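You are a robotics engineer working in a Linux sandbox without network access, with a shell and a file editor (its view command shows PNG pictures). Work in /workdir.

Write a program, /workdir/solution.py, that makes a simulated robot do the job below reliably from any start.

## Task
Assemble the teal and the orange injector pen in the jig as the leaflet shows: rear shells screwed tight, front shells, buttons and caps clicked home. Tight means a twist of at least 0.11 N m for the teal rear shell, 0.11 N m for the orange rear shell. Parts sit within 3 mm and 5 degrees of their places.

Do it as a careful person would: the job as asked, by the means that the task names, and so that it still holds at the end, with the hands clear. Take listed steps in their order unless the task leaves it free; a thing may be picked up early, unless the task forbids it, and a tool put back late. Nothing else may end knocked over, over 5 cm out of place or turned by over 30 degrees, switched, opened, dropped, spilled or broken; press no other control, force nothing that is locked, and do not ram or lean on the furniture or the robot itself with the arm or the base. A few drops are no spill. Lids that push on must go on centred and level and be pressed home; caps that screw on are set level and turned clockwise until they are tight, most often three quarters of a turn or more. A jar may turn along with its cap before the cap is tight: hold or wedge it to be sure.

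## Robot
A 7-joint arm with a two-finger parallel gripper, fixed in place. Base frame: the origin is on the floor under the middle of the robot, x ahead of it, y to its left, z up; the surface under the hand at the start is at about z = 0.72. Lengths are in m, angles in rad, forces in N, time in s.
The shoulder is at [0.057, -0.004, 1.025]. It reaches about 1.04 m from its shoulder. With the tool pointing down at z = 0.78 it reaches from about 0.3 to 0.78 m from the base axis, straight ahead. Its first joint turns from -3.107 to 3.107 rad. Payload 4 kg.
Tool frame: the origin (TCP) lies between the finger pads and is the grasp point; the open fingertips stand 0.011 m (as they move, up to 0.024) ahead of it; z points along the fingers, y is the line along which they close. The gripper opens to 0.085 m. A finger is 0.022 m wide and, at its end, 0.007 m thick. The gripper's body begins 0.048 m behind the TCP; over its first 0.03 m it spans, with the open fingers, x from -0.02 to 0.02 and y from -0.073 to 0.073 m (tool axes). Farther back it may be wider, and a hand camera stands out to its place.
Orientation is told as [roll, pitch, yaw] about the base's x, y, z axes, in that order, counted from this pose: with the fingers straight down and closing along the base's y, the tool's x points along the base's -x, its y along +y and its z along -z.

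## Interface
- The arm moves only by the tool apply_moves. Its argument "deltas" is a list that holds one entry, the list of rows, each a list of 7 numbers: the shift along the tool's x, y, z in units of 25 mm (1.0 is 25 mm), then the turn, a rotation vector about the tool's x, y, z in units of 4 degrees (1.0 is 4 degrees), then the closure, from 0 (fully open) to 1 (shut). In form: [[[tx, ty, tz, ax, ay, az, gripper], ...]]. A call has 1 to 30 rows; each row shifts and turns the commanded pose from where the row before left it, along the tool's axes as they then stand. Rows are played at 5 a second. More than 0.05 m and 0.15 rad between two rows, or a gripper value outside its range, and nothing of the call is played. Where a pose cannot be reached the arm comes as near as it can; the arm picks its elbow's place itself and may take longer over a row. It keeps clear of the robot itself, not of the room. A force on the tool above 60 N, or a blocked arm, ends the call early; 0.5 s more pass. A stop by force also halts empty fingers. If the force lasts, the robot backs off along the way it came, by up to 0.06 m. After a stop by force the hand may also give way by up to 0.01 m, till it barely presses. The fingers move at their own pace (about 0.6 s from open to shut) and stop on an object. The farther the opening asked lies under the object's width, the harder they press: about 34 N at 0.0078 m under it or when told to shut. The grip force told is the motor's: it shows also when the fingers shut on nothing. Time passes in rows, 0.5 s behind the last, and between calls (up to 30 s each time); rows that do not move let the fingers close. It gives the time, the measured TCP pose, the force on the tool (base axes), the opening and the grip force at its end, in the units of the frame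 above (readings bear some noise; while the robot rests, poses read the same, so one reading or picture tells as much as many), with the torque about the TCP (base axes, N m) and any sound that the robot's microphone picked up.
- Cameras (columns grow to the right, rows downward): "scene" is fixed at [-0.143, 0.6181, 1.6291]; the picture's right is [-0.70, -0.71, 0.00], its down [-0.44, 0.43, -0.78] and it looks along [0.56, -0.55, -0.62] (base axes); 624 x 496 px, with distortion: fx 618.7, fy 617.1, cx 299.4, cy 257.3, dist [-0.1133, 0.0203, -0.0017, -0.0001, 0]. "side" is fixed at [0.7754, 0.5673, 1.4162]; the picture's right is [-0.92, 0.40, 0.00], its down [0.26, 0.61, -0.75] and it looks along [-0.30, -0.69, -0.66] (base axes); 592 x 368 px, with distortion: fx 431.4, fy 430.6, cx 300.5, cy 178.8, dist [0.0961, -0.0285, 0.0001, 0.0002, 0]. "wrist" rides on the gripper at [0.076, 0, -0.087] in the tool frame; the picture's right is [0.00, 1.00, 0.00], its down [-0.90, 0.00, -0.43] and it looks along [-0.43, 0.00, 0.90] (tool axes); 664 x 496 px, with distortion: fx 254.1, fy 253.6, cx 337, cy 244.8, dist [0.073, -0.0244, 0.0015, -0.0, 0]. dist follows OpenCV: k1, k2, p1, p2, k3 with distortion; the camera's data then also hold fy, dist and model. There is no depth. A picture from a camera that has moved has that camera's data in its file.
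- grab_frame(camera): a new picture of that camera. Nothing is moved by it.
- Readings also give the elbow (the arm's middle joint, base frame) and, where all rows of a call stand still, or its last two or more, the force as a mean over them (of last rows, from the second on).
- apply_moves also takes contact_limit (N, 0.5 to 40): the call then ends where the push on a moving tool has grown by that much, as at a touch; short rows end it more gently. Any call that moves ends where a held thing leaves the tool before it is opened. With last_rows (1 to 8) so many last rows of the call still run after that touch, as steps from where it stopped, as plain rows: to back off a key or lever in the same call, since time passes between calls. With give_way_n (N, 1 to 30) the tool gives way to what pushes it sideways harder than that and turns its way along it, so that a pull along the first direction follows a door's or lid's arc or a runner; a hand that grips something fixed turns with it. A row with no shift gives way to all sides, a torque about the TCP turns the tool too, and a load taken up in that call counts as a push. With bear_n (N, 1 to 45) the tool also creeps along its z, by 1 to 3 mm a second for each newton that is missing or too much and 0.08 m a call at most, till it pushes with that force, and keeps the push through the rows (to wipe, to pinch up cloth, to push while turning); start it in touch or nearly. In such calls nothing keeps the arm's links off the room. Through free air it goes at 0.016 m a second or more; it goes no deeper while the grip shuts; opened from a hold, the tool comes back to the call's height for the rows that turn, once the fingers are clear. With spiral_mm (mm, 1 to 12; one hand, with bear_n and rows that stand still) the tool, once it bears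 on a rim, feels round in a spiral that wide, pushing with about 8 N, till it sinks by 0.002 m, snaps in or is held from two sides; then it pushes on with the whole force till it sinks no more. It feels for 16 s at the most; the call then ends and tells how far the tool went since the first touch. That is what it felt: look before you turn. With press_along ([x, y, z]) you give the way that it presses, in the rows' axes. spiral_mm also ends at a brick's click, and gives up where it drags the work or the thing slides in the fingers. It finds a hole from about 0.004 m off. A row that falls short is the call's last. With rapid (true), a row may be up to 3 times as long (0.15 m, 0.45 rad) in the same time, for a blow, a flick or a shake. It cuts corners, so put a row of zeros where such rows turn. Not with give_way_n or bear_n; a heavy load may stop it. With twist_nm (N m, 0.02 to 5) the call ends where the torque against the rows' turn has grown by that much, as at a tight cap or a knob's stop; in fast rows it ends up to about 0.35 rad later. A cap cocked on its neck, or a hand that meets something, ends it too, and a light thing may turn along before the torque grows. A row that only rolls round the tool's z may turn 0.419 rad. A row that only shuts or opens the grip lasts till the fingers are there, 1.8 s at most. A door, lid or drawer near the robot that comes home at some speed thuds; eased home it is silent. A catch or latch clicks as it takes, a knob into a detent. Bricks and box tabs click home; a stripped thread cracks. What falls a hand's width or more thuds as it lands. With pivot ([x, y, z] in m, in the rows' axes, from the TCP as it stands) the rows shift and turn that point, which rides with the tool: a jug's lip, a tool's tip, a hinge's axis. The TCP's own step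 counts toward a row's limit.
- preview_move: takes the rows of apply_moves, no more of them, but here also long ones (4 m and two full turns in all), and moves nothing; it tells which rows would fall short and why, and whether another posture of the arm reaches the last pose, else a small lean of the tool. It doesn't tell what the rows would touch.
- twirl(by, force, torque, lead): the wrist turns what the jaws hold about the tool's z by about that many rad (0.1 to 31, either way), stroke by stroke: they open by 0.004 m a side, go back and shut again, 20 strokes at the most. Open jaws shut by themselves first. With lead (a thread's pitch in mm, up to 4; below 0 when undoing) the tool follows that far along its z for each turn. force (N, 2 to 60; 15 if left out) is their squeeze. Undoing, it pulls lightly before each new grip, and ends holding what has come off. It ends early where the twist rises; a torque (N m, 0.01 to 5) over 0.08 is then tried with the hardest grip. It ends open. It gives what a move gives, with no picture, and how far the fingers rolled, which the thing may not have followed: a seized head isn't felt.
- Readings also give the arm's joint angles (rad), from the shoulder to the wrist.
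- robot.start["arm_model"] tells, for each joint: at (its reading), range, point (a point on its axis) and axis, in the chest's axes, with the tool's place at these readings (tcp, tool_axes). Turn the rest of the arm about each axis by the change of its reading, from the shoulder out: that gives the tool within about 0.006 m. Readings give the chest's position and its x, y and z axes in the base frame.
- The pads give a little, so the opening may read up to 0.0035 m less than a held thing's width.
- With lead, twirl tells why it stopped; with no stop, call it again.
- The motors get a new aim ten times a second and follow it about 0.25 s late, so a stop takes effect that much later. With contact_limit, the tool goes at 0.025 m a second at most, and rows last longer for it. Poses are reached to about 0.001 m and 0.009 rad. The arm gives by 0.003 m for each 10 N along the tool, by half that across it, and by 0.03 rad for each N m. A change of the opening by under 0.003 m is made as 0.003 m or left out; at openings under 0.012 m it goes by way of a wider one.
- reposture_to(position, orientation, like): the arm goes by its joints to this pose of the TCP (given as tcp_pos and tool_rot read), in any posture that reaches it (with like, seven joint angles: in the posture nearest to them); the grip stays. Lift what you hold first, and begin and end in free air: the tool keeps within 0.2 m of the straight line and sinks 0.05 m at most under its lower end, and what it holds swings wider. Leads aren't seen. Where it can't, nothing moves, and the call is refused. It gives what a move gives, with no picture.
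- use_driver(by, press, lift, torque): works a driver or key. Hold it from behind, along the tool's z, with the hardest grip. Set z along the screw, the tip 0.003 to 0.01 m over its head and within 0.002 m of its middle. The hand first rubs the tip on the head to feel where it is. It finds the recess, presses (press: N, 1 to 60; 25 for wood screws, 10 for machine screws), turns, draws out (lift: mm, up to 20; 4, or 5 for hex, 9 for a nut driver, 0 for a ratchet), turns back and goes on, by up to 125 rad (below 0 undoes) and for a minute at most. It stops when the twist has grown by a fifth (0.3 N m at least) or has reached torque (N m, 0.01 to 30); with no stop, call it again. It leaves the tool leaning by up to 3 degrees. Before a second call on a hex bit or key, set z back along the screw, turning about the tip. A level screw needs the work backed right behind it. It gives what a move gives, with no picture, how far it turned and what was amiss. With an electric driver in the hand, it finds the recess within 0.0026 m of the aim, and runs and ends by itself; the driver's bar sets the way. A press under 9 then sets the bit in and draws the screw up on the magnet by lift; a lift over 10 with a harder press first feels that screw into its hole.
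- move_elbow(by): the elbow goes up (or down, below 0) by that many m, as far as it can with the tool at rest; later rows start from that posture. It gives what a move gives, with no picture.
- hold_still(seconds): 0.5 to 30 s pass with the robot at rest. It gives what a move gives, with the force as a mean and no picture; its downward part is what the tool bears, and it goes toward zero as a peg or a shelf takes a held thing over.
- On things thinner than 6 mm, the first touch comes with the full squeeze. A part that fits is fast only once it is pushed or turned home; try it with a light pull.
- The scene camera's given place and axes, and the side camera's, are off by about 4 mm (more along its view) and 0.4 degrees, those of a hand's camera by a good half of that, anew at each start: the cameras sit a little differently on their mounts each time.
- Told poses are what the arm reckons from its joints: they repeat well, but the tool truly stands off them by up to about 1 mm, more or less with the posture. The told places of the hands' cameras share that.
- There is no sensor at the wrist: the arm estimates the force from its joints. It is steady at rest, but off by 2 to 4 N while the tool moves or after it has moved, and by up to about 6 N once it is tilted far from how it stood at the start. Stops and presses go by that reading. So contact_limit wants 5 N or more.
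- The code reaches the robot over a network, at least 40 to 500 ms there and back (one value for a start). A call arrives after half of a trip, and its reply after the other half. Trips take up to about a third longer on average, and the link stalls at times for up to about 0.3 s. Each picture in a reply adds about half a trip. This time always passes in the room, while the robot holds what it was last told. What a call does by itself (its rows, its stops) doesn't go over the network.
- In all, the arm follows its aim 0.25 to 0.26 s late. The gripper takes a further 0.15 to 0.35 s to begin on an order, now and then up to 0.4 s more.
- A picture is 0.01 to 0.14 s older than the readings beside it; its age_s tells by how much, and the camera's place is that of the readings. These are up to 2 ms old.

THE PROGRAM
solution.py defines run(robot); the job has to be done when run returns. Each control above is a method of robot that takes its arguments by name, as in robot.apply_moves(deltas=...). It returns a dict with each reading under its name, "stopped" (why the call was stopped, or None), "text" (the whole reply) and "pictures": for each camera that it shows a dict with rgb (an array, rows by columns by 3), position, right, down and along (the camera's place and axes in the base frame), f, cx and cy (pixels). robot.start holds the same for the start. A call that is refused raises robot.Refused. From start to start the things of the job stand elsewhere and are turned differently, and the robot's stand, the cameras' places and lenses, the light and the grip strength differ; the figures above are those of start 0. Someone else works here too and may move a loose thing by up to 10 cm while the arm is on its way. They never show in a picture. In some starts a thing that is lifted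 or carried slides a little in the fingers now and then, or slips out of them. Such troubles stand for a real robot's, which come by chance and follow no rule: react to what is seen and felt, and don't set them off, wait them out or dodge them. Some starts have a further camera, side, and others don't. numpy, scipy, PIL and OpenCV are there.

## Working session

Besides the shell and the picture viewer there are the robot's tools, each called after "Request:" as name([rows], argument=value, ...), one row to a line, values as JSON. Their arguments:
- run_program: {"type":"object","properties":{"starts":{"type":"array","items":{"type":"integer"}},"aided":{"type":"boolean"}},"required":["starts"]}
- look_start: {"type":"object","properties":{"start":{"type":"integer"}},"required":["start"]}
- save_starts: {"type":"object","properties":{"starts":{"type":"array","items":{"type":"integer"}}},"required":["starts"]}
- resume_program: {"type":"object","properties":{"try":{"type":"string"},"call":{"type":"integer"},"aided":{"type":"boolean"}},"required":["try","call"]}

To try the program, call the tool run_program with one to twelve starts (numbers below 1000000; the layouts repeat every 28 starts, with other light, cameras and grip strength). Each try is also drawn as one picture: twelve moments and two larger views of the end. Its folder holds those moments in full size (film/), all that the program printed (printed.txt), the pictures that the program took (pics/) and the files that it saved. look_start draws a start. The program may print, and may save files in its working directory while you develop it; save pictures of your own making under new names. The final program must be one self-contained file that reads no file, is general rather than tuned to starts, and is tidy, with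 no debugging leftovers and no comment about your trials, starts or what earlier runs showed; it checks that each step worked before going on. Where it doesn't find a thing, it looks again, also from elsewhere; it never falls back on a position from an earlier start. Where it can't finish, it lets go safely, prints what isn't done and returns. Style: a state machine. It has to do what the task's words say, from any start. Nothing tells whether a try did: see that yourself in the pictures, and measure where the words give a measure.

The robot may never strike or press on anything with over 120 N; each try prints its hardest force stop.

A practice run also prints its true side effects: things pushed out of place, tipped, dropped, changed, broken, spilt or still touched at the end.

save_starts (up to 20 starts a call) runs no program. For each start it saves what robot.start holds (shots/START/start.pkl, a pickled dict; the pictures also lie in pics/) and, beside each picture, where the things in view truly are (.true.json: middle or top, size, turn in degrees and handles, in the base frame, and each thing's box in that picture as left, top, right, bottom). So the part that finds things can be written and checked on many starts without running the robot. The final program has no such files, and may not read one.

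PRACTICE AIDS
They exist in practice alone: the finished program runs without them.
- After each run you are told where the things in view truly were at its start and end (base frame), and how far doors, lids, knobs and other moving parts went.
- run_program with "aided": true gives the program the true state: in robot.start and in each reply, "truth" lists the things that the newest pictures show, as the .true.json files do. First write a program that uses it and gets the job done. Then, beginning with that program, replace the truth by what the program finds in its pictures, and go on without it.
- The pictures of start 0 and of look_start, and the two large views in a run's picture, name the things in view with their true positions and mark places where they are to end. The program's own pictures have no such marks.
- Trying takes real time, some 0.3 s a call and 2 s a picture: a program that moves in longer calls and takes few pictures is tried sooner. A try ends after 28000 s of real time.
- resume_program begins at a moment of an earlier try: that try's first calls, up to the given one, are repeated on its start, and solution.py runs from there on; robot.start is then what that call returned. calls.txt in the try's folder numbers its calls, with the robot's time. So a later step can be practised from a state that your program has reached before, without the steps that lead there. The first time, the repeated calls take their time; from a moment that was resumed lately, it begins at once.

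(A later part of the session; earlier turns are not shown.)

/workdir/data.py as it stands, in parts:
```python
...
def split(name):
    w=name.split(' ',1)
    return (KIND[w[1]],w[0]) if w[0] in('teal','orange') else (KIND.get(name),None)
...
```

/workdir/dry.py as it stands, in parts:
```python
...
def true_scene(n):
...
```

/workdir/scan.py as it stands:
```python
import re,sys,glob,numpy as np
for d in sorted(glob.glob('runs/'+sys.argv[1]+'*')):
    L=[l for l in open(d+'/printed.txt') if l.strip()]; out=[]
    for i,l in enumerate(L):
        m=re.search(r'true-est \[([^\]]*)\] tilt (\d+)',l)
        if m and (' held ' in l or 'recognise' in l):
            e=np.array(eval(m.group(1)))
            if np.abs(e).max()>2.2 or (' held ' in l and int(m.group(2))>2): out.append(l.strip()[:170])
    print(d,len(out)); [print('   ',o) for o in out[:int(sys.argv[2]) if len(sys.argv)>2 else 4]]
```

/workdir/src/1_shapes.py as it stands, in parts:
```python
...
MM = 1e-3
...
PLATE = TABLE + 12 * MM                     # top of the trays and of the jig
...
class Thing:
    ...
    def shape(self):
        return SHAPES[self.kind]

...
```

View /workdir/v/a.png

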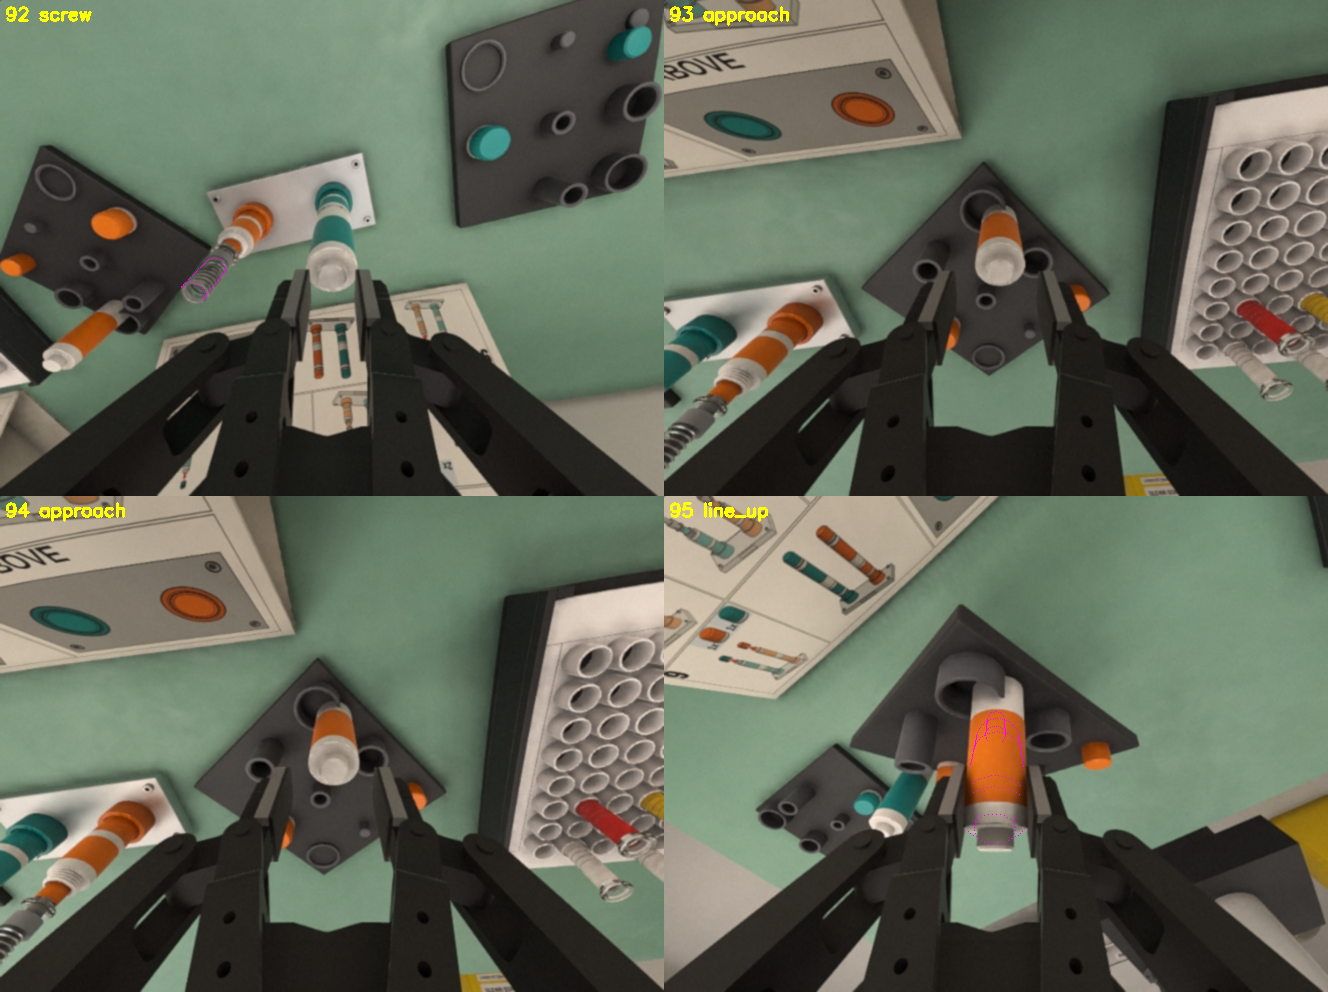

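```bash
cd /workdir && grep -v '^$' runs/022_start17/printed.txt | grep -B22 -A22 -m1 "Setback" | cut -c1-190; cat > t41.py <<'EOF'
from dry import *
for n in range(28):
    S=true_scene(n); out=[]
    for p in S.loose:
        for q in S.posts+list(S.nests.values()):
            d=np.linalg.norm((p.centre-q.base)[:2])
            if d<p.shape.radii[0]+q.shape.radius and d>2.5*MM and not p.lying: out.append(f'{p} on {q.kind} d{d*1e3:.0f} z{(p.base[2]-PLATE)*1e3:.0f} tilt{p.tilt}')
    if out: print(n,out)
EOF
OMP_NUM_THREADS=1 python3 t41.py
```

```text
      call 228 t 445.2 rows 1 {} p [576.3, -51.3, 866.3] F [-0.4, 0.6, -1.0] Mz 0.04 w 22.0 ff 0.1  
check [call 229 t 446.6 cpu 86] 
   pic 73 recognise plunger rod 0.43 (0.33, 0.56, 0.0) base [576.0, -51.2, 802.6] true-est [0.0, 1.2, 0.4] tilt 0 yaw -2.0 absent spring 0.31 dz -0.4
choose [call 231 t 449.5 cpu 87] ('spring', 'teal')
   spring at [543.0, -104.0, 737.0] ax [0.0, 0.0, 1.0] -> [575.0, 39.0, 836.0] ax [0.0, 0.0, 1.0] tilt 0 base [6.0, 0.0, 53.0] room [12.0, 12.0] drop 0.0 pick [-0.0, 0.0, 0.53] place [-0.0, 
approach [call 231 t 449.5 cpu 91] 
      call 232 t 456.2 rows 1 {} p [516.3, -145.6, 875.9] F [-0.1, -0.6, -0.2] Mz 0.03 w 27.2 ff 0.1  
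   pic 74 recognise spring 0.65 (0.81, 0.52, 1.0) base [541.5, -102.7, 720.0] true-est [1.5, 0.7, 0.0] tilt 0 yaw -166.0 
   pic 75 recognise spring 0.56 (0.84, 0.37, 2.0) base [541.3, -102.8, 720.0] true-est [1.7, 0.8, 0.0] tilt 0 yaw -166.0 
grasp [call 236 t 461.5 cpu 92] 
      call 237 t 463.7 rows 2 {'contact_limit': 10} p [536.9, -104.5, 772.5] F [-0.4, 0.3, -1.2] Mz 0.21 w 26.8 ff 0.0  
      call 238 t 465.2 rows 1 {} p [536.9, -104.4, 772.8] F [-0.5, 0.3, -0.9] Mz 0.21 w 15.6 ff 23.3  
carry [call 238 t 465.2 cpu 92] 
line_up [call 239 t 468.3 cpu 92] 
   pic 76 held 0.46/1.4 0.22/4.0 0.31/1.8 now [-0.8, 0.0, 0.2] true-est [0.7, 2.2, 0.3] tilt 0 yaw -135.0
   pic 76 pen [575.6, 39.3] true-est [-0.6, 0.7, 0.0] tilt 0 yaw -116.0
   pic 77 held 0.49/1.4 0.40/2.3 0.34/2.0 now [-0.8, 0.0, 0.2] true-est [0.9, 1.7, 0.5] tilt 0 yaw -135.0
   pic 77 pen [575.9, 39.5] true-est [-0.9, 0.5, 0.0] tilt 0 yaw -116.0
insert [call 243 t 472.8 cpu 93] 
      call 244 t 475.0 rows 2 {'contact_limit': 8} p [573.6, 35.9, 902.3] F [1.2, 0.2, 0.9] Mz 0.14 w 15.2 ff 23.4  stopped in row 2: the force on the tool changed by as much as was asked; t
      call 245 t 492.4 rows 8 {'bear_n': 8, 'spiral_mm': 3} p [573.1, 33.6, 899.3] F [0.4, 0.2, 6.6] Mz -0.12 w 15.2 ff 23.4  
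      call 247 t 495.4 rows 2 {'contact_limit': 8} p [573.2, 32.6, 897.6] F [-0.3, -1.5, -1.6] Mz 0.05 w 15.2 ff 23.0  stopped in row 2: the force on the tool changed by as much as was asked
Setback in state insert: the spring is caught above its place
recover [call 247 t 495.4 cpu 93] 
      call 248 t 496.4 rows 1 {} p [571.2, 31.9, 898.3] F [-1.5, -2.0, -2.0] Mz 0.03 w 15.2 ff 23.6  
carry [call 248 t 496.4 cpu 93] 
line_up [call 249 t 499.5 cpu 93] 
   pic 78 held 0.26/0.9 0.07/5.6 0.12/1.0 now [-0.8, 0.0, 0.2] true-est [-1.2, 0.5, 5.8] tilt 11 yaw -161.0
   pic 79 held 0.29/0.9 0.14/9.6 0.13/0.3 now [-0.8, 0.0, 0.2] true-est [-1.5, 0.4, 5.8] tilt 10 yaw -161.0
insert [call 253 t 504.1 cpu 93] 
      call 254 t 506.1 rows 2 {'contact_limit': 8} p [536.6, -104.3, 769.2] F [-0.9, -1.0, -1.5] Mz 0.11 w 15.2 ff 23.2  
release [call 254 t 506.1 cpu 93] 
      call 255 t 507.6 rows 1 {} p [537.4, -104.7, 769.6] F [-1.2, -0.2, -0.9] Mz 0.14 w 26.8 ff 0.1  
check [call 256 t 509.0 cpu 93] 
   pic 80 recognise spring 0.56 (0.88, 0.36, 1.0) base [537.3, -104.0, 720.0] true-est [-0.3, -0.0, 0.0] tilt 0 yaw -160.0 
choose [call 258 t 511.6 cpu 94] ('spring', 'teal')
recover [call 258 t 511.6 cpu 94] 
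      call 259 t 513.4 rows 1 {} p [533.2, -214.1, 854.4] F [0.3, 0.1, 0.9] Mz -0.02 w 26.8 ff 0.1  
begin [call 260 t 519.0 cpu 94] 
      call 261 t 521.2 rows 0 reposture_to p [464.2, -185.3, 1030.4] F [-0.7, -0.8, 0.3] Mz 0.04 w 26.8 ff 0.0  
      call 262 t 523.0 rows 1 {} p [464.2, -185.2, 1030.1] F [-0.6, -0.7, 0.2] Mz 0.04 w 85.2 ff 0.1  
survey [call 262 t 523.0 cpu 94] 
   mount [-0.0, 1.5, 0.9, 0.0, -1.3, 5.8] missing [] posts 16
     orange trigger button [540.0, -338.0, 740.0] [0.0, 0.0, 1.0] (0.93, 0.82, 5.0)
     teal trigger button [499.0, 297.0, 740.0] [0.0, 0.0, 1.0] (0.85, 0.65, 4.4)
0 ['teal syringe on nest d8 z0 tilt0']
3 ['spring on nest d6 z0 tilt0']
10 ['orange trigger button on stud d17 z0 tilt0']
11 ['teal syringe on nest d7 z0 tilt0', 'plunger rod on nest d9 z0 tilt0']
13 ['plunger rod on nest d25 z0 tilt0']
20 ['orange rear shell on socket d17 z1 tilt0']
26 ['orange trigger button on stud d17 z0 tilt0']
```

```bash
cd /workdir && cat > scan2.py <<'EOF'
import re,sys,glob,numpy as np,collections
P=collections.defaultdict(list);A=collections.defaultdict(list);D=collections.defaultdict(list);H=collections.defaultdict(list);N=collections.Counter();AP=collections.defaultdict(list)
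for d in sorted(glob.glob('runs/'+sys.argv[1]+'*')):
    L=[l for l in open(d+'/printed.txt') if l.strip()]; st=''; first=False
    for l in L:
        if not l.startswith(' '): st=l.split()[0]; first=True; N[st]+=1
        m=re.search(r'recognise (?:teal |orange )?([a-z ]+) ([\d.]+) \(',l)
        if m and st=='check':
            if first: P[m[1]].append(float(m[2]))
            first=False
            a=re.search(r'absent (\w+) +\w* *([\d.]+) dz ([-\d.]+)',l)
            if a: A[a[1]].append(float(a[2])); D[m[1]].append(float(a[3]))
        if m and st=='approach': AP[m[1]].append(float(m[2]))
for k in P: print(f'{k:15} present',np.sort(P[k])[:5],'med',np.median(P[k]).round(2),'dz',(min(D[k]),max(D[k])) if D[k] else '','approach',np.sort(AP[k])[:3])
for k in A: print(k,'absent',np.sort(A[k])[-5:])
print(N)
EOF
python3 scan2.py 022; python3 scan.py 022 3 | cut -c1-150; grep -v '^$' runs/022_start3/printed.txt | grep -A16 -m1 "^press" | cut -c1-150; for s in 1 3 6 15 16 17 23 26; do grep -v '^$' runs/022_start$s/printed.txt | grep -E "^screw|probe|^   touch|^press" | awk '/^screw/{on=1;printf "\n"} /^press/{on=0} on&&/touch/{printf "h%s ",$2} on&&/probe/{printf "(%s t%s) ",$10,$12}'; done
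```

```text
plunger rod     present [0.3  0.34 0.37 0.37 0.37] med 0.58 dz (-1.0, 0.7) approach [0.36 0.42 0.42]
syringe         present [0.33 0.35 0.35 0.35 0.36] med 0.39 dz (0.2, 3.2) approach [0.39 0.4  0.41]
nose cap        present [0.53 0.53 0.57 0.57 0.58] med 0.61 dz (-3.3, 0.7) approach [0.62 0.64 0.66]
front shell     present [0.29 0.29 0.32 0.33 0.36] med 0.57 dz (0.1, 1.6) approach [0.52 0.53 0.54]
spring          present [0.33 0.36 0.47 0.48 0.5 ] med 0.56 dz (-0.7, 1.5) approach [0.4 0.4 0.4]
rear shell      present [0.08 0.55 0.6  0.6  0.61] med 0.66 dz (-0.8, 1.0) approach [0.59 0.61 0.61]
trigger button  present [0.52 0.57 0.58 0.61 0.62] med 0.63 dz (0.6, 2.2) approach [0.64 0.69 0.71]
safety cap      present [0.49 0.51 0.56 0.59 0.59] med 0.61 dz  approach [0.65 0.66 0.67]
front absent [0.14 0.15 0.17 0.18 0.2 ]
syring absent [0.28 0.29 0.29 0.29 0.29]
plunge absent [0.21 0.23 0.26 0.27 0.27]
spring absent [0.25 0.26 0.27 0.27 0.31]
rear absent [0.1  0.11 0.12 0.12 0.13]
trigge absent [0.27 0.27 0.28 0.28 0.28]
safety absent [0.17 0.17 0.19 0.21 0.22]
Counter({'choose': 260, 'approach': 173, 'carry': 172, 'line_up': 172, 'insert': 172, 'grasp': 171, 'release': 170, 'check': 170, 'press': 46, 'begin': 26, 'survey': 26, 'screw': 18, 'Setback': 18, 'recover': 18, 'END': 10, 'finish': 8, 'Both': 8, 'give_up': 2, 'Not': 2})
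runs/022_start1 4
    pic 64 recognise teal syringe 0.36 (0.3, 0.43, 0.0) base [625.7, -9.6, 741.8] true-est [0.3, 0.6, -2.8] tilt 0 yaw -9.0 absent plunge 0.09 dz 2.8
    pic 70 recognise orange syringe 0.36 (0.3, 0.43, 0.0) base [625.5, -100.4, 741.8] true-est [0.5, 0.4, -2.8] tilt 0 yaw -3.0 absent plunge 0.07 dz 
    pic 84 held 0.50/4.0 0.39/7.1 0.36/1.4 now [-1.8, 0.0, 3.6] true-est [0.9, -0.7, 4.2] tilt 0 yaw -153.0
runs/022_start15 4
    pic 28 held 0.63/0.8 0.52/0.5 0.47/1.0 now [0.2, 0.0, 0.0] true-est [0.2, 1.2, -0.1] tilt 90 yaw -16.0
    pic 29 held 0.47/0.6 0.37/0.3 0.32/0.6 now [0.2, 0.0, 0.0] true-est [0.3, 1.5, 0.3] tilt 90 yaw -16.0
    pic 67 recognise orange syringe 0.38 (0.3, 0.49, 0.0) base [575.4, -99.6, 741.7] true-est [-0.4, -0.4, -2.7] tilt 1 yaw 129.0 absent plunge 0.27 d
runs/022_start16 8
    pic 33 held 0.48/1.0 0.38/2.1 0.37/0.6 now [0.3, 0.0, 0.9] true-est [0.7, 0.3, 0.9] tilt 178 yaw -108.0
    pic 34 held 0.38/2.3 0.29/2.1 0.28/2.4 now [2.3, 0.0, -0.3] true-est [0.8, 0.7, -1.4] tilt 177 yaw -108.0
    pic 35 recognise spring 0.58 (0.83, 0.41, 1.0) base [375.6, -403.1, 720.0] true-est [2.4, 1.1, 0.0] tilt 180 yaw -108.0
runs/022_start17 6
    pic 35 recognise teal nose cap 0.53 (0.7, 0.4, 0.6) base [574.7, 40.6, 728.7] true-est [0.3, -0.6, 3.3] tilt 0 yaw -107.0 absent front  0.09 dz -3
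    pic 78 held 0.26/0.9 0.07/5.6 0.12/1.0 now [-0.8, 0.0, 0.2] true-est [-1.2, 0.5, 5.8] tilt 11 yaw -161.0
    pic 79 held 0.29/0.9 0.14/9.6 0.13/0.3 now [-0.8, 0.0, 0.2] true-est [-1.5, 0.4, 5.8] tilt 10 yaw -161.0
runs/022_start20 11
    pic 27 held 0.43/4.2 0.19/0.2 0.32/1.7 now [-0.0, 0.0, -4.2] true-est [-1.3, -0.2, -4.3] tilt 1 yaw 1.0
    pic 66 recognise orange syringe 0.37 (0.3, 0.45, 0.0) base [625.1, 100.0, 741.4] true-est [-0.1, 1.0, -2.4] tilt 1 yaw -125.0 absent plunge 0.11 d
    pic 77 recognise spring 0.49 (0.78, 0.31, 1.0) base [718.5, 184.5, 720.0] true-est [-2.5, 0.5, 0.0] tilt 0 yaw -102.0
runs/022_start23 4
    pic 62 recognise teal syringe 0.38 (0.3, 0.48, 0.0) base [725.4, -10.0, 741.7] true-est [-0.4, 1.0, -2.7] tilt 0 yaw -102.0 absent plunge 0.06 dz 
    pic 65 held 0.54/2.4 0.31/10.0 0.43/5.9 now [-1.1, 0.0, 0.1] true-est [0.5, -1.5, 0.7] tilt 3 yaw -160.0
    pic 66 held 0.57/2.0 0.29/10.5 0.43/2.3 now [-1.1, 0.0, 0.1] true-est [0.3, -2.1, 0.4] tilt 3 yaw -159.0
runs/022_start24 6
    pic 40 recognise orange nose cap 0.58 (0.76, 0.45, 0.5) base [724.7, 50.2, 729.6] true-est [0.3, -0.2, 2.4] tilt 0 yaw -61.0 absent front  0.08 dz
    pic 44 held 0.43/2.3 0.37/4.5 0.30/2.8 now [1.1, 0.0, -2.0] true-est [0.2, 1.3, -2.5] tilt 1 yaw -117.0
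    pic 57 recognise teal syringe 0.38 (0.3, 0.49, 0.0) base [725.2, 138.7, 742.2] true-est [-0.2, 1.3, -3.2] tilt 0 yaw -129.0 absent plunge 0.23 dz 
runs/022_start26 11
    pic 28 held 0.60/3.1 0.48/0.5 0.44/1.8 now [-0.1, 0.0, -3.1] true-est [-1.3, -1.6, -3.3] tilt 1 yaw 1.0
    pic 29 held 0.63/4.0 0.46/0.3 0.50/4.7 now [-0.1, 0.0, -3.1] true-est [-1.7, -1.0, -2.9] tilt 1 yaw 1.0
    pic 31 recognise spring 0.40 (0.59, 0.28, 1.0) base [605.5, 180.1, 727.3] true-est [-3.2, 3.4, 0.7] tilt 90 yaw -172.0
runs/022_start3 1
    pic 110 recognise teal safety cap 0.61 (0.67, 0.56, 0.2) base [676.0, 88.7, 874.6] true-est [-1.0, 2.3, 1.4] tilt 0 yaw -76.0
runs/022_start6 5
    pic 28 held 0.47/1.7 0.38/2.1 0.32/1.9 now [-0.3, 0.0, -0.3] true-est [0.2, 0.9, -1.2] tilt 91 yaw -7.0
    pic 29 held 0.46/0.7 0.37/0.9 0.31/1.4 now [-0.3, 0.0, -0.3] true-est [0.3, 0.8, 0.4] tilt 91 yaw -7.0
    pic 62 recognise teal syringe 0.40 (0.3, 0.53, 0.0) base [624.9, 39.9, 741.5] true-est [0.1, 1.1, -2.5] tilt 0 yaw -17.0 absent plunge 0.12 dz 2.5
press [call 118 t 208.5 cpu 64] 
      call 120 t 212.6 rows 1 {} p [674.8, 90.6, 853.6] F [0.4, -1.0, 1.1] Mz 0.0 w 0.0 ff 23.8  
   pic 45 pen [674.6, 90.1] true-est [0.4, -0.1, 1.0] tilt 0 yaw -119.0
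      call 123 t 215.7 rows 2 {'contact_limit': 6} p [675.1, 89.7, 831.2] F [1.2, 0.2, 1.5] Mz 0.09 w 0.0 ff 23.4  stopped in row 2: the force on the 
   touch 1.0
      call 124 t 217.9 rows 8 {'bear_n': 14} p [675.6, 89.9, 830.4] F [-0.7, 0.1, 13.7] Mz 0.07 w 0.0 ff 23.0  
      call 126 t 221.0 rows 8 {'bear_n': 26} p [675.5, 90.2, 829.2] F [-3.3, -0.5, 27.0] Mz 0.09 w 0.0 ff 22.7 snap 
      call 129 t 224.5 rows 2 {'contact_limit': 6} p [674.8, 90.3, 830.1] F [-0.7, -0.1, 2.4] Mz 0.11 w 0.0 ff 23.1  stopped in row 2: the force on th
   touch -0.1
choose [call 130 t 225.6 cpu 64] ('front shell', 'orange')
   orange front shell at [704.0, -223.0, 767.0] ax [0.0, 0.0, 1.0] -> [675.0, -0.0, 736.0] ax [0.0, 0.0, 1.0] tilt 0 base [0.0, 0.0, 60.0] room [12.0,
approach [call 130 t 225.6 cpu 64] 
      call 131 t 227.3 rows 1 {} p [674.1, 89.7, 850.0] F [0.9, -0.4, -0.2] Mz -0.04 w 41.5 ff 0.0  
   pic 46 recognise orange front shell 0.56 (0.57, 0.55, 0.8) base [703.6, -223.2, 732.0] true-est [0.4, 0.2, 0.0] tilt 0 yaw -95.0 
   pic 47 recognise orange front shell 0.56 (0.58, 0.55, 1.5) base [703.6, -223.3, 732.0] true-est [0.4, 0.3, 0.0] tilt 0 yaw -95.0 
grasp [call 135 t 232.0 cpu 65] 
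      call 136 t 234.6 rows 2 {'contact_limit': 10} p [704.2, -223.4, 791.8] F [0.6, 0.1, 2.1] Mz 0.16 w 41.5 ff 0.1  

h6.3 (125.0 t0) h4.6 (-165.0 t1) h2.9 (-94.0 t0) h1.2 (52.0 t1) h0.2 (52.0 t0) h0.2 
h6.3 (73.0 t0) h4.7 (143.0 t1) h3.2 (-148.0 t1) h1.5 (-1.0 t1) h0.3 (-1.0 t0) h0.1 
h6.3 (81.0 t0) h5.0 (151.0 t0) h3.3 (-138.0 t1) h1.7 (7.0 t1) h2.2 
h6.5 (27.0 t0) h4.7 (98.0 t1) h3.4 (167.0 t1) h1.5 (-46.0 t0) h0.5 (-46.0 t1) h0.3 
h6.5 (119.0 t0) h4.9 (-170.0 t1) h3.2 (-103.0 t1) h1.6 (48.0 t1) h0.4 (47.0 t0) h0.1 
h6.4 (39.0 t0) h4.8 (109.0 t1) h3.3 (-180.0 t0) h1.4 (-33.0 t1) h0.4 (-32.0 t0) h0.4 
h6.2 (119.0 t0) h4.6 (-175.0 t1) h2.7 (-107.0 t0) h1.3 (48.0 t0) h0.3 (47.0 t0) h0.1 
h5.9 (39.0 t0) h4.6 (109.0 t0) h2.8 (179.0 t0) h1.4 (-32.0 t0) h0.3 (-32.0 t0) h-0.0 
h6.9 (77.0 t1) h5.2 (149.0 t0) h3.6 (-142.0 t1) h1.8 (14.0 t0) h0.6 (7.0 t0) h0.8 
h6.7 (68.0 t0) h5.3 (140.0 t1) h3.7 (-151.0 t0) h1.8 (2.0 t0) h0.8 (-4.0 t0) h1.1 
h5.8 (108.0 t0) h4.2 (177.0 t0) h2.4 (-114.0 t1) h0.6 (34.0 t0) h-0.3 (35.0 t0) h-0.4 
h5.6 (128.0 t0) h3.9 (-162.0 t0) h2.5 (-91.0 t1) h0.9 (56.0 t0) h-0.3 (57.0 t1) h-0.6 
h6.6 (118.0 t0) h4.8 (-171.0 t0) h5.1 (23.0 t5) h2.2 (96.0 t0) h2.7 (46.0 t3) h1.1 (46.0 t3) h1.0 
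h6.2 (98.0 t0) h4.9 (168.0 t0) h4.5 (41.0 t1) h4.4 (-33.0 t3) h3.5 (152.0 t6) h1.1 (26.0 t0) h1.3 
h6.4 (105.0 t0) h4.7 (176.0 t0) h3.1 (-114.0 t1) h1.7 (31.0 t0) h0.2 (30.0 t0) h0.4 
h6.2 (113.0 t0) h4.8 (-177.0 t0) h3.2 (-107.0 t1) h1.2 (41.0 t0) h0.3 (41.0 t0) h0.3 
```

```bash
cd /workdir && ls && wc -l src/*.py && cat src/6_job.py
```

```text
base.py
build.sh
cam.py
data.py
dev.py
dry.py
dry2.py
dry3.py
exp1.py
exp2.py
exp3.py
exp4.py
exp5.py
jigs.pkl
jigs.py
kin.py
leaf.py
mem.txt
mont.py
mounts.pkl
o1.txt
o2.txt
pics
prof
rect.py
reg.py
runs
scan.py
scan2.py
shapes0.py
shots
solution.py
src
src_v0
src_v1
src_v2
start0
t1.py
t10.py
t11.py
t12.py
t13.py
t2.py
t20.py
t21.py
t22.py
t3.py
t30.py
t31.py
t32.py
t33.py
t34.py
t35.py
t36.py
t37.py
t38.py
t39.py
t4.py
t40.py
t41.py
t5.py
t6.py
t7.py
t8.py
t9.py
tp.py
v
vis.py
wrap.py
  279 src/1_shapes.py
  303 src/2_vision.py
  280 src/3_scene.py
  147 src/4_arm.py
  231 src/5_plan.py
  364 src/6_job.py
 1604 total


# ---------------------------------------------------------------- the job

CLICKING = ("front shell", "trigger button", "safety cap")
THREAD = 6 * MM                             # how far a rear shell sinks as it is screwed on
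TOLERANCE = 3 * MM
SQUEEZE = 9 * MM                            # how far under a part's width the fingers are told to close
ARCS = ((0.50, 0.85, 7, 0.0, -1.57), (0.70, 0.65, 6, 0.35, 0.0), (0.64, 0.65, 6, 0.0, 1.57))
PATIENCE = 30                               # the effort spent on one step at most: a move counts 1, a setback 3


class Job:
    """The state machine. Each state does one thing, checks it, and returns the state that follows."""

    def __init__(self, robot):
        self.arm, self.scene = Arm(robot), Scene()
        self.todo = [(kind, colour) for kind in PARTS for colour in COLOURS]
        self.move = self.held = None
        self.mounting = self.unsure = False
        self.surveys = self.effort = 0

    def run(self):
        state = self.begin
        while state:
            try:
                state = state()
            except (Setback, self.arm.robot.Refused) as trouble:
                print(f"Setback in state {state.__name__}: {trouble}")
                self.effort += 3
                state = self.recover if self.effort < PATIENCE else self.give_up

    # What the states share.

    @property
    def nest(self):
        return self.scene.nests[self.todo[0][1]]

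    @property
    def pen(self):
        return self.scene.pens[self.todo[0][1]]

    @property
    def begun(self):
        """Whether the part whose turn it is sits on its pen already."""
        return bool(self.pen) and self.pen[-1].kind == self.todo[0][0]

    @property
    def holding(self):
        return self.held is not None and abs(self.arm.opening - self.move.width) < 3 * MM

    def seat(self):
        """The part whose turn it is, as it is to be let go."""
        seat = self.scene.seat(*self.todo[0])
        seat.base += (seat.kind == "rear shell") * THREAD * UP
        return seat

    def home(self):
        return 0.5, stance_of(self.arm.pose[None])[0, 1], 1.03, 0, 0, ARCS[0][4]

    def body(self):
        """Points on the hand and on what it holds, in the tool's frame."""
        hand = hand_points(*sorted((round(self.arm.opening, 3), self.arm.aim_opening)))
        return np.r_[hand, self.held.skin(6 * MM)] if self.held else hand

    def above(self, pose, height):
        """The pose, raised or lowered till the hand and its load are just above a height."""
        return raised(pose, height + 10 * MM - placed(pose, self.body())[:, 2].min())

    def travel(self, pose):
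        """Goes over everything to a pose, or to the lowest clear place above it."""
        self.arm.go(*Relief(self.scene).route(self.arm.aim, pose, self.body()))

    def look(self):
        view = self.arm.look(self.scene.mount)
        view.know_plates(self.scene.plates)
        return view

    def look_at(self, thing, earlier=()):
        """A close picture of a thing's upper end, from another side than the earlier ones."""
        relief, point = Relief(self.scene), np.r_[thing.centre[:2], thing.top - 10 * MM]
        self.arm.go(*relief.route(self.arm.aim, relief.viewpoint(point, self.arm.aim, self.body(), earlier), self.body()))
        return self.look()

    def sight_held(self, view):
        """Finds out from a picture whether the held part has slid down in the fingers, or moved otherwise."""
        pose = self.arm.pose
        x, y, z = pose[:3, :3].T
        sinking = twists([4 * MM * UP, 0.8 * MM * x, 0.8 * MM * y], [0.015 * y])
        swinging = twists([4 * MM * x, 0.8 * MM * y, 4 * MM * z], [0.1 * y])
        guesses = []
        for sunk, moves, doubt in ((0.0, sinking, 0.0), (7 * MM, sinking, 0.1), (0.0, swinging, 0.15)):
            part = self.held.moved(raised(pose, -sunk))
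            share = fit([([part], moves)], [view], self.scene.things())[0]
            if moves is sinking:
                part = self.held.moved(raised(pose, part.base[2] - self.held.moved(pose).base[2]))
            guesses.append((share - doubt, part.moved(np.linalg.inv(pose))))
        seen = max(guesses, key=lambda guess: guess[0])[1]
        seen.base[1] = seen.axis[1] = 0
        self.guesses = guesses
        if np.linalg.norm(seen.base - self.held.base) > 2 * MM:
            self.held = seen

    def sight_pen(self, view):
        """Corrects the place of the pen by a picture."""
        sharp = [thing for thing in [self.nest, *self.pen] if thing.colour]
        before = self.nest.base
        fit([(sharp, SLIDING)], [view], self.scene.things(*sharp) + ([self.held.moved(self.arm.pose)] if self.held else []))
        middle = (before + self.nest.base)[:2] / 2
        for thing in [self.nest, *self.pen]:
            thing.base = np.r_[middle, thing.base[2]]

    def over_pen(self, opening, rise, heading):
        """Brings the fingers over the pen; gives the pose at which their tips are that far above its nest's floor."""
        def pose():
            x, y, z = self.nest.base
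            return pose_of((np.hypot(x, y), np.arctan2(y, x), z + rise + fingertip(opening), 0, 0, heading))

        self.travel(raised(pose(), 0.02))
        self.arm.grip(opening)
        self.sight_pen(self.look())
        self.arm.go(raised(pose(), 0.012))
        return pose()

    def touch(self, pose):
        """Lowers the fingertips onto the pen; gives how far above a pose they meet it."""
        if not self.arm.feel(raised(pose, -8 * MM), 6):
            raise Setback(f"the {self.pen[-1]} is not felt")
        return self.arm.pose[2, 3] - pose[2, 3]

    def let_go(self):
        self.held = None
        if self.arm.opening > self.arm.aim_opening + 2 * MM:
            self.arm.grip(self.arm.opening + 8 * MM)

    def step_done(self):
        self.todo.pop(0)
        self.effort = 0
        return self.choose

    # The states.

    def begin(self):
        with suppress(self.arm.robot.Refused):
            self.arm.unfold(self.home())
        self.arm.grip(STROKE)
        return self.survey

    def survey(self):
        """Takes pictures along three arcs over the table, from other places each time, and finds things in them."""
        scene, side = self.scene, (1 if self.arm.pose[1, 3] > 0 else -1) * (1 + 0.12 * (self.surveys % 3))
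        views, relief = [], Relief(scene)
        self.surveys += 1
        for distance, span, count, lean, heading in ARCS:
            for bearing in np.linspace(span, -span, count) * side:
                pose = pose_of((distance, bearing, 0.94, lean, 0, -heading * (-1) ** self.surveys))
                self.arm.go(*relief.route(self.arm.aim, pose, self.body()))
                views.append(self.arm.look(scene.mount))
            side = -side
        if len(scene.plates) < 3 and not scene.lay_out(views):
            raise Setback("the trays and the jig are not found")
        scene.follow_trays(views)
        for colour in COLOURS:
            top = [scene.nests[colour], *scene.pens[colour]][-1]
            views.append(self.look_at(top))
            views.append(self.look_at(top, views[-1:]))
        for view in views:
            view.know_plates(scene.plates)
        if self.begun:
            self.pen.pop()
        if self.surveys > 1 and scene.is_seated(self.seat(), views):
            self.pen.append(self.seat())
        scene.take_stock(views)
        scene.map_clutter(views)
        doubtful = [part for part in scene.loose if not part.upright or scene.recognise(part, views) < SURE]
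        for part in doubtful:
            views.append(self.look_at(part))
            views.append(self.look_at(part, views[-1:]))
        if doubtful:
            scene.take_stock(views)
            scene.map_clutter(views)
        self.unsure = False
        return self.choose

    def choose(self):
        """Plans what comes next: the part whose turn it is to its seat, or else a part out of the way."""
        if not self.todo:
            return self.finish
        self.effort += 1
        if self.effort > PATIENCE:
            return self.give_up
        if self.unsure:
            return self.recover
        seat = self.seat()
        if self.begun:
            return self.screw if seat.kind == "rear shell" else self.press
        if not any(part.name == seat.name for part in self.scene.loose):
            raise Setback(f"the {seat} is not found")
        self.move = next_move(self.scene, seat)
        if not self.move:
            raise Setback(f"no way to bring the {seat} to its seat is open")
        self.mounting = self.move.goal is seat
        return self.approach

    def approach(self):
        """Goes over the part and makes sure, from two heights, that it is still there."""
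        move, part = self.move, self.move.part
        planned, views = part.centre, []
        self.arm.grip(move.pick.opening)
        self.travel(move.pick.pose)
        for last in (False, True):
            views.append(self.look())
            if self.scene.recognise(part, views) < STILL_THERE:
                self.scene.forget(part)
                raise Setback(f"the {part} is not where it was")
            if np.linalg.norm(part.centre - planned) > 3 * MM:
                return self.choose
            if not last:
                self.arm.go(self.above(aligned(move.pick.pose, move.grip, part), part.top))
        return self.grasp

    def grasp(self):
        move, arm = self.move, self.arm
        if arm.feel(aligned(move.pick.pose, move.grip, move.part), 10):
            raise Setback(f"the hand met something at the {move.part}")
        arm.grip(move.width - SQUEEZE)
        self.scene.forget(move.part)
        self.held = move.part.moved(np.linalg.inv(arm.pose))
        self.held.base[1] = self.held.axis[1] = 0
        if not self.holding:
            raise Setback(f"the {move.part} is not gripped")
        return self.carry

    def carry(self):
        self.travel(self.move.place.pose)
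        return self.line_up

    def line_up(self):
        """Sees how the part lies in the fingers and where the pen stands, and brings the one over the other."""
        move = self.move
        for _ in range(2):
            if not self.holding:
                raise Setback(f"the {move.part} has left the fingers")
            view, entry = self.look(), move.goal.top if not move.goal.upright else move.goal.base[2] + 16 * MM
            self.sight_held(view)
            if self.mounting:
                self.sight_pen(view)
                move.goal.base[:2], entry = self.nest.base[:2], [self.nest, *self.pen][-1].top
            self.arm.go(self.above(aligned(move.place.pose, self.held, move.goal), entry))
        return self.insert

    def insert(self):
        """Lowers the part till it is felt to rest; one that is caught on a rim feels round for its way in."""
        move, arm = self.move, self.arm
        pose = raised(aligned(move.place.pose, self.held, move.goal), move.place.drop)
        allowed = 5 * MM if move.part.kind == "trigger button" else 8 * MM
        arm.heard = ""
        arm.feel(raised(pose, 0.0 if move.place.drop else -3 * MM), 8)
        if self.mounting and self.holding and arm.pose[2, 3] - pose[2, 3] > allowed:
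            arm.bear([], 8, spiral_mm=3)
            arm.feel(raised(arm.aim, pose[2, 3] - arm.aim[2, 3] - 1 * MM), 8)
        if not self.holding:
            raise Setback(f"the {move.part} has left the fingers")
        if arm.pose[2, 3] - pose[2, 3] > allowed:
            raise Setback(f"the {move.part} is caught above its place")
        return self.release

    def release(self):
        move = self.move
        self.arm.grip(move.place.opening)
        self.held = None
        self.arm.go(self.above(self.arm.aim, move.goal.top + move.place.drop))
        return self.check

    def check(self):
        """Looks, from a second side if need be, whether the part that was let go is in its place."""
        part, views = self.move.goal, []
        (self.pen if self.mounting else self.scene.loose).append(part)
        for _ in range(2):
            views.append(self.look_at(part, views))
            seen = part.moved(np.eye(4))
            if self.scene.recognise(seen, views, SINKING if self.mounting else None, part) > MATCH:
                break
        else:
            self.scene.forget(part)
            raise Setback(f"the {part} is not seen where it was let go")
        if not self.mounting:
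            part.base, part.axis = seen.base, seen.axis
            return self.choose
        loose = part.kind == "rear shell" or (part.kind in CLICKING and "snap" not in self.arm.heard)
        return self.choose if loose or seen.base[2] - part.base[2] > TOLERANCE else self.step_done()

    def press(self):
        """Feels with shut fingers how high the part sits, and presses one that clicks till it is heard to."""
        arm, part = self.arm, self.pen[-1]
        pose = self.over_pen(0.0, SEATS[part.kind] + part.shape.length, stance_of(arm.aim[None])[0, 5])
        height = self.touch(pose)
        if part.kind in CLICKING and height < 2 * TOLERANCE:
            for force in (14, 26, 34):
                if "snap" not in arm.heard:
                    arm.bear([], force)
            arm.go(raised(pose, 8 * MM))
            height = self.touch(pose)
        arm.go(raised(pose, 0.02))
        if abs(height) > TOLERANCE:
            raise Setback(f"the {part} sits {height / MM:.0f} mm off its seat")
        return self.step_done()

    def screw(self):
        """Turns the rear shell by its stub while the fingertips bear on its shoulder, which holds the pen in its nest.

        It is tight when a whole stroke under the firmest push no longer sinks it: the pen has then slipped in
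        its nest, which takes more than the twist that is asked for."""
        arm, shell = self.arm, self.pen[-1]
        opening, heading = 2 * shell.shape.radii[-1] + 7 * MM, 2.6
        pose = self.over_pen(opening, SEATS[shell.kind] + shell.shape.bottoms[-1], heading)
        height = self.touch(pose)
        for _ in range(9):
            if not -TOLERANCE < height < THREAD + TOLERANCE:
                break
            force = 12 if height > 5 * MM else 25 if height > 1.7 * MM else 38
            arm.grip(0.0)
            arm.bear(arm.rolled(2 * heading), force, twist_nm=0.6)
            arm.grip(opening)
            arm.play([raised(arm.aim, 4 * MM)])
            arm.play(arm.rolled(stance_of(arm.aim[None])[0, 5] - heading))
            arm.go(raised(pose, height + 4 * MM))
            before, height = height, self.touch(pose)
            if force == 38 and abs(before - height) < 0.7 * MM:
                arm.go(raised(pose, 0.025))
                shell.base = self.scene.seat(*self.todo[0]).base
                return self.step_done()
        raise Setback(f"the {shell} does not screw down")

    def recover(self):
        """Puts back a part that is still held; else gets clear, to look everything over."""
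        self.unsure = True
        self.arm.play([self.arm.aim])
        if self.holding:
            self.move = replace(self.move, goal=self.move.part, place=self.move.pick)
            self.mounting = False
            return self.carry
        self.let_go()
        self.travel(pose_of(self.home()))
        return self.begin

    def finish(self):
        with suppress(Setback, self.arm.robot.Refused):
            self.travel(pose_of(self.home()))
        print("Both pens are assembled.")

    def give_up(self):
        with suppress(Setback, self.arm.robot.Refused):
            if self.holding:
                self.travel(self.move.pick.pose)
                self.arm.feel(self.move.pick.pose, 8)
        with suppress(Setback, self.arm.robot.Refused):
            self.let_go()
            self.travel(pose_of(self.home()))
        print("Not done:", ", ".join(f"{kind} of the {colour} pen" for kind, colour in self.todo))


def run(robot):
    Job(robot).run()
```

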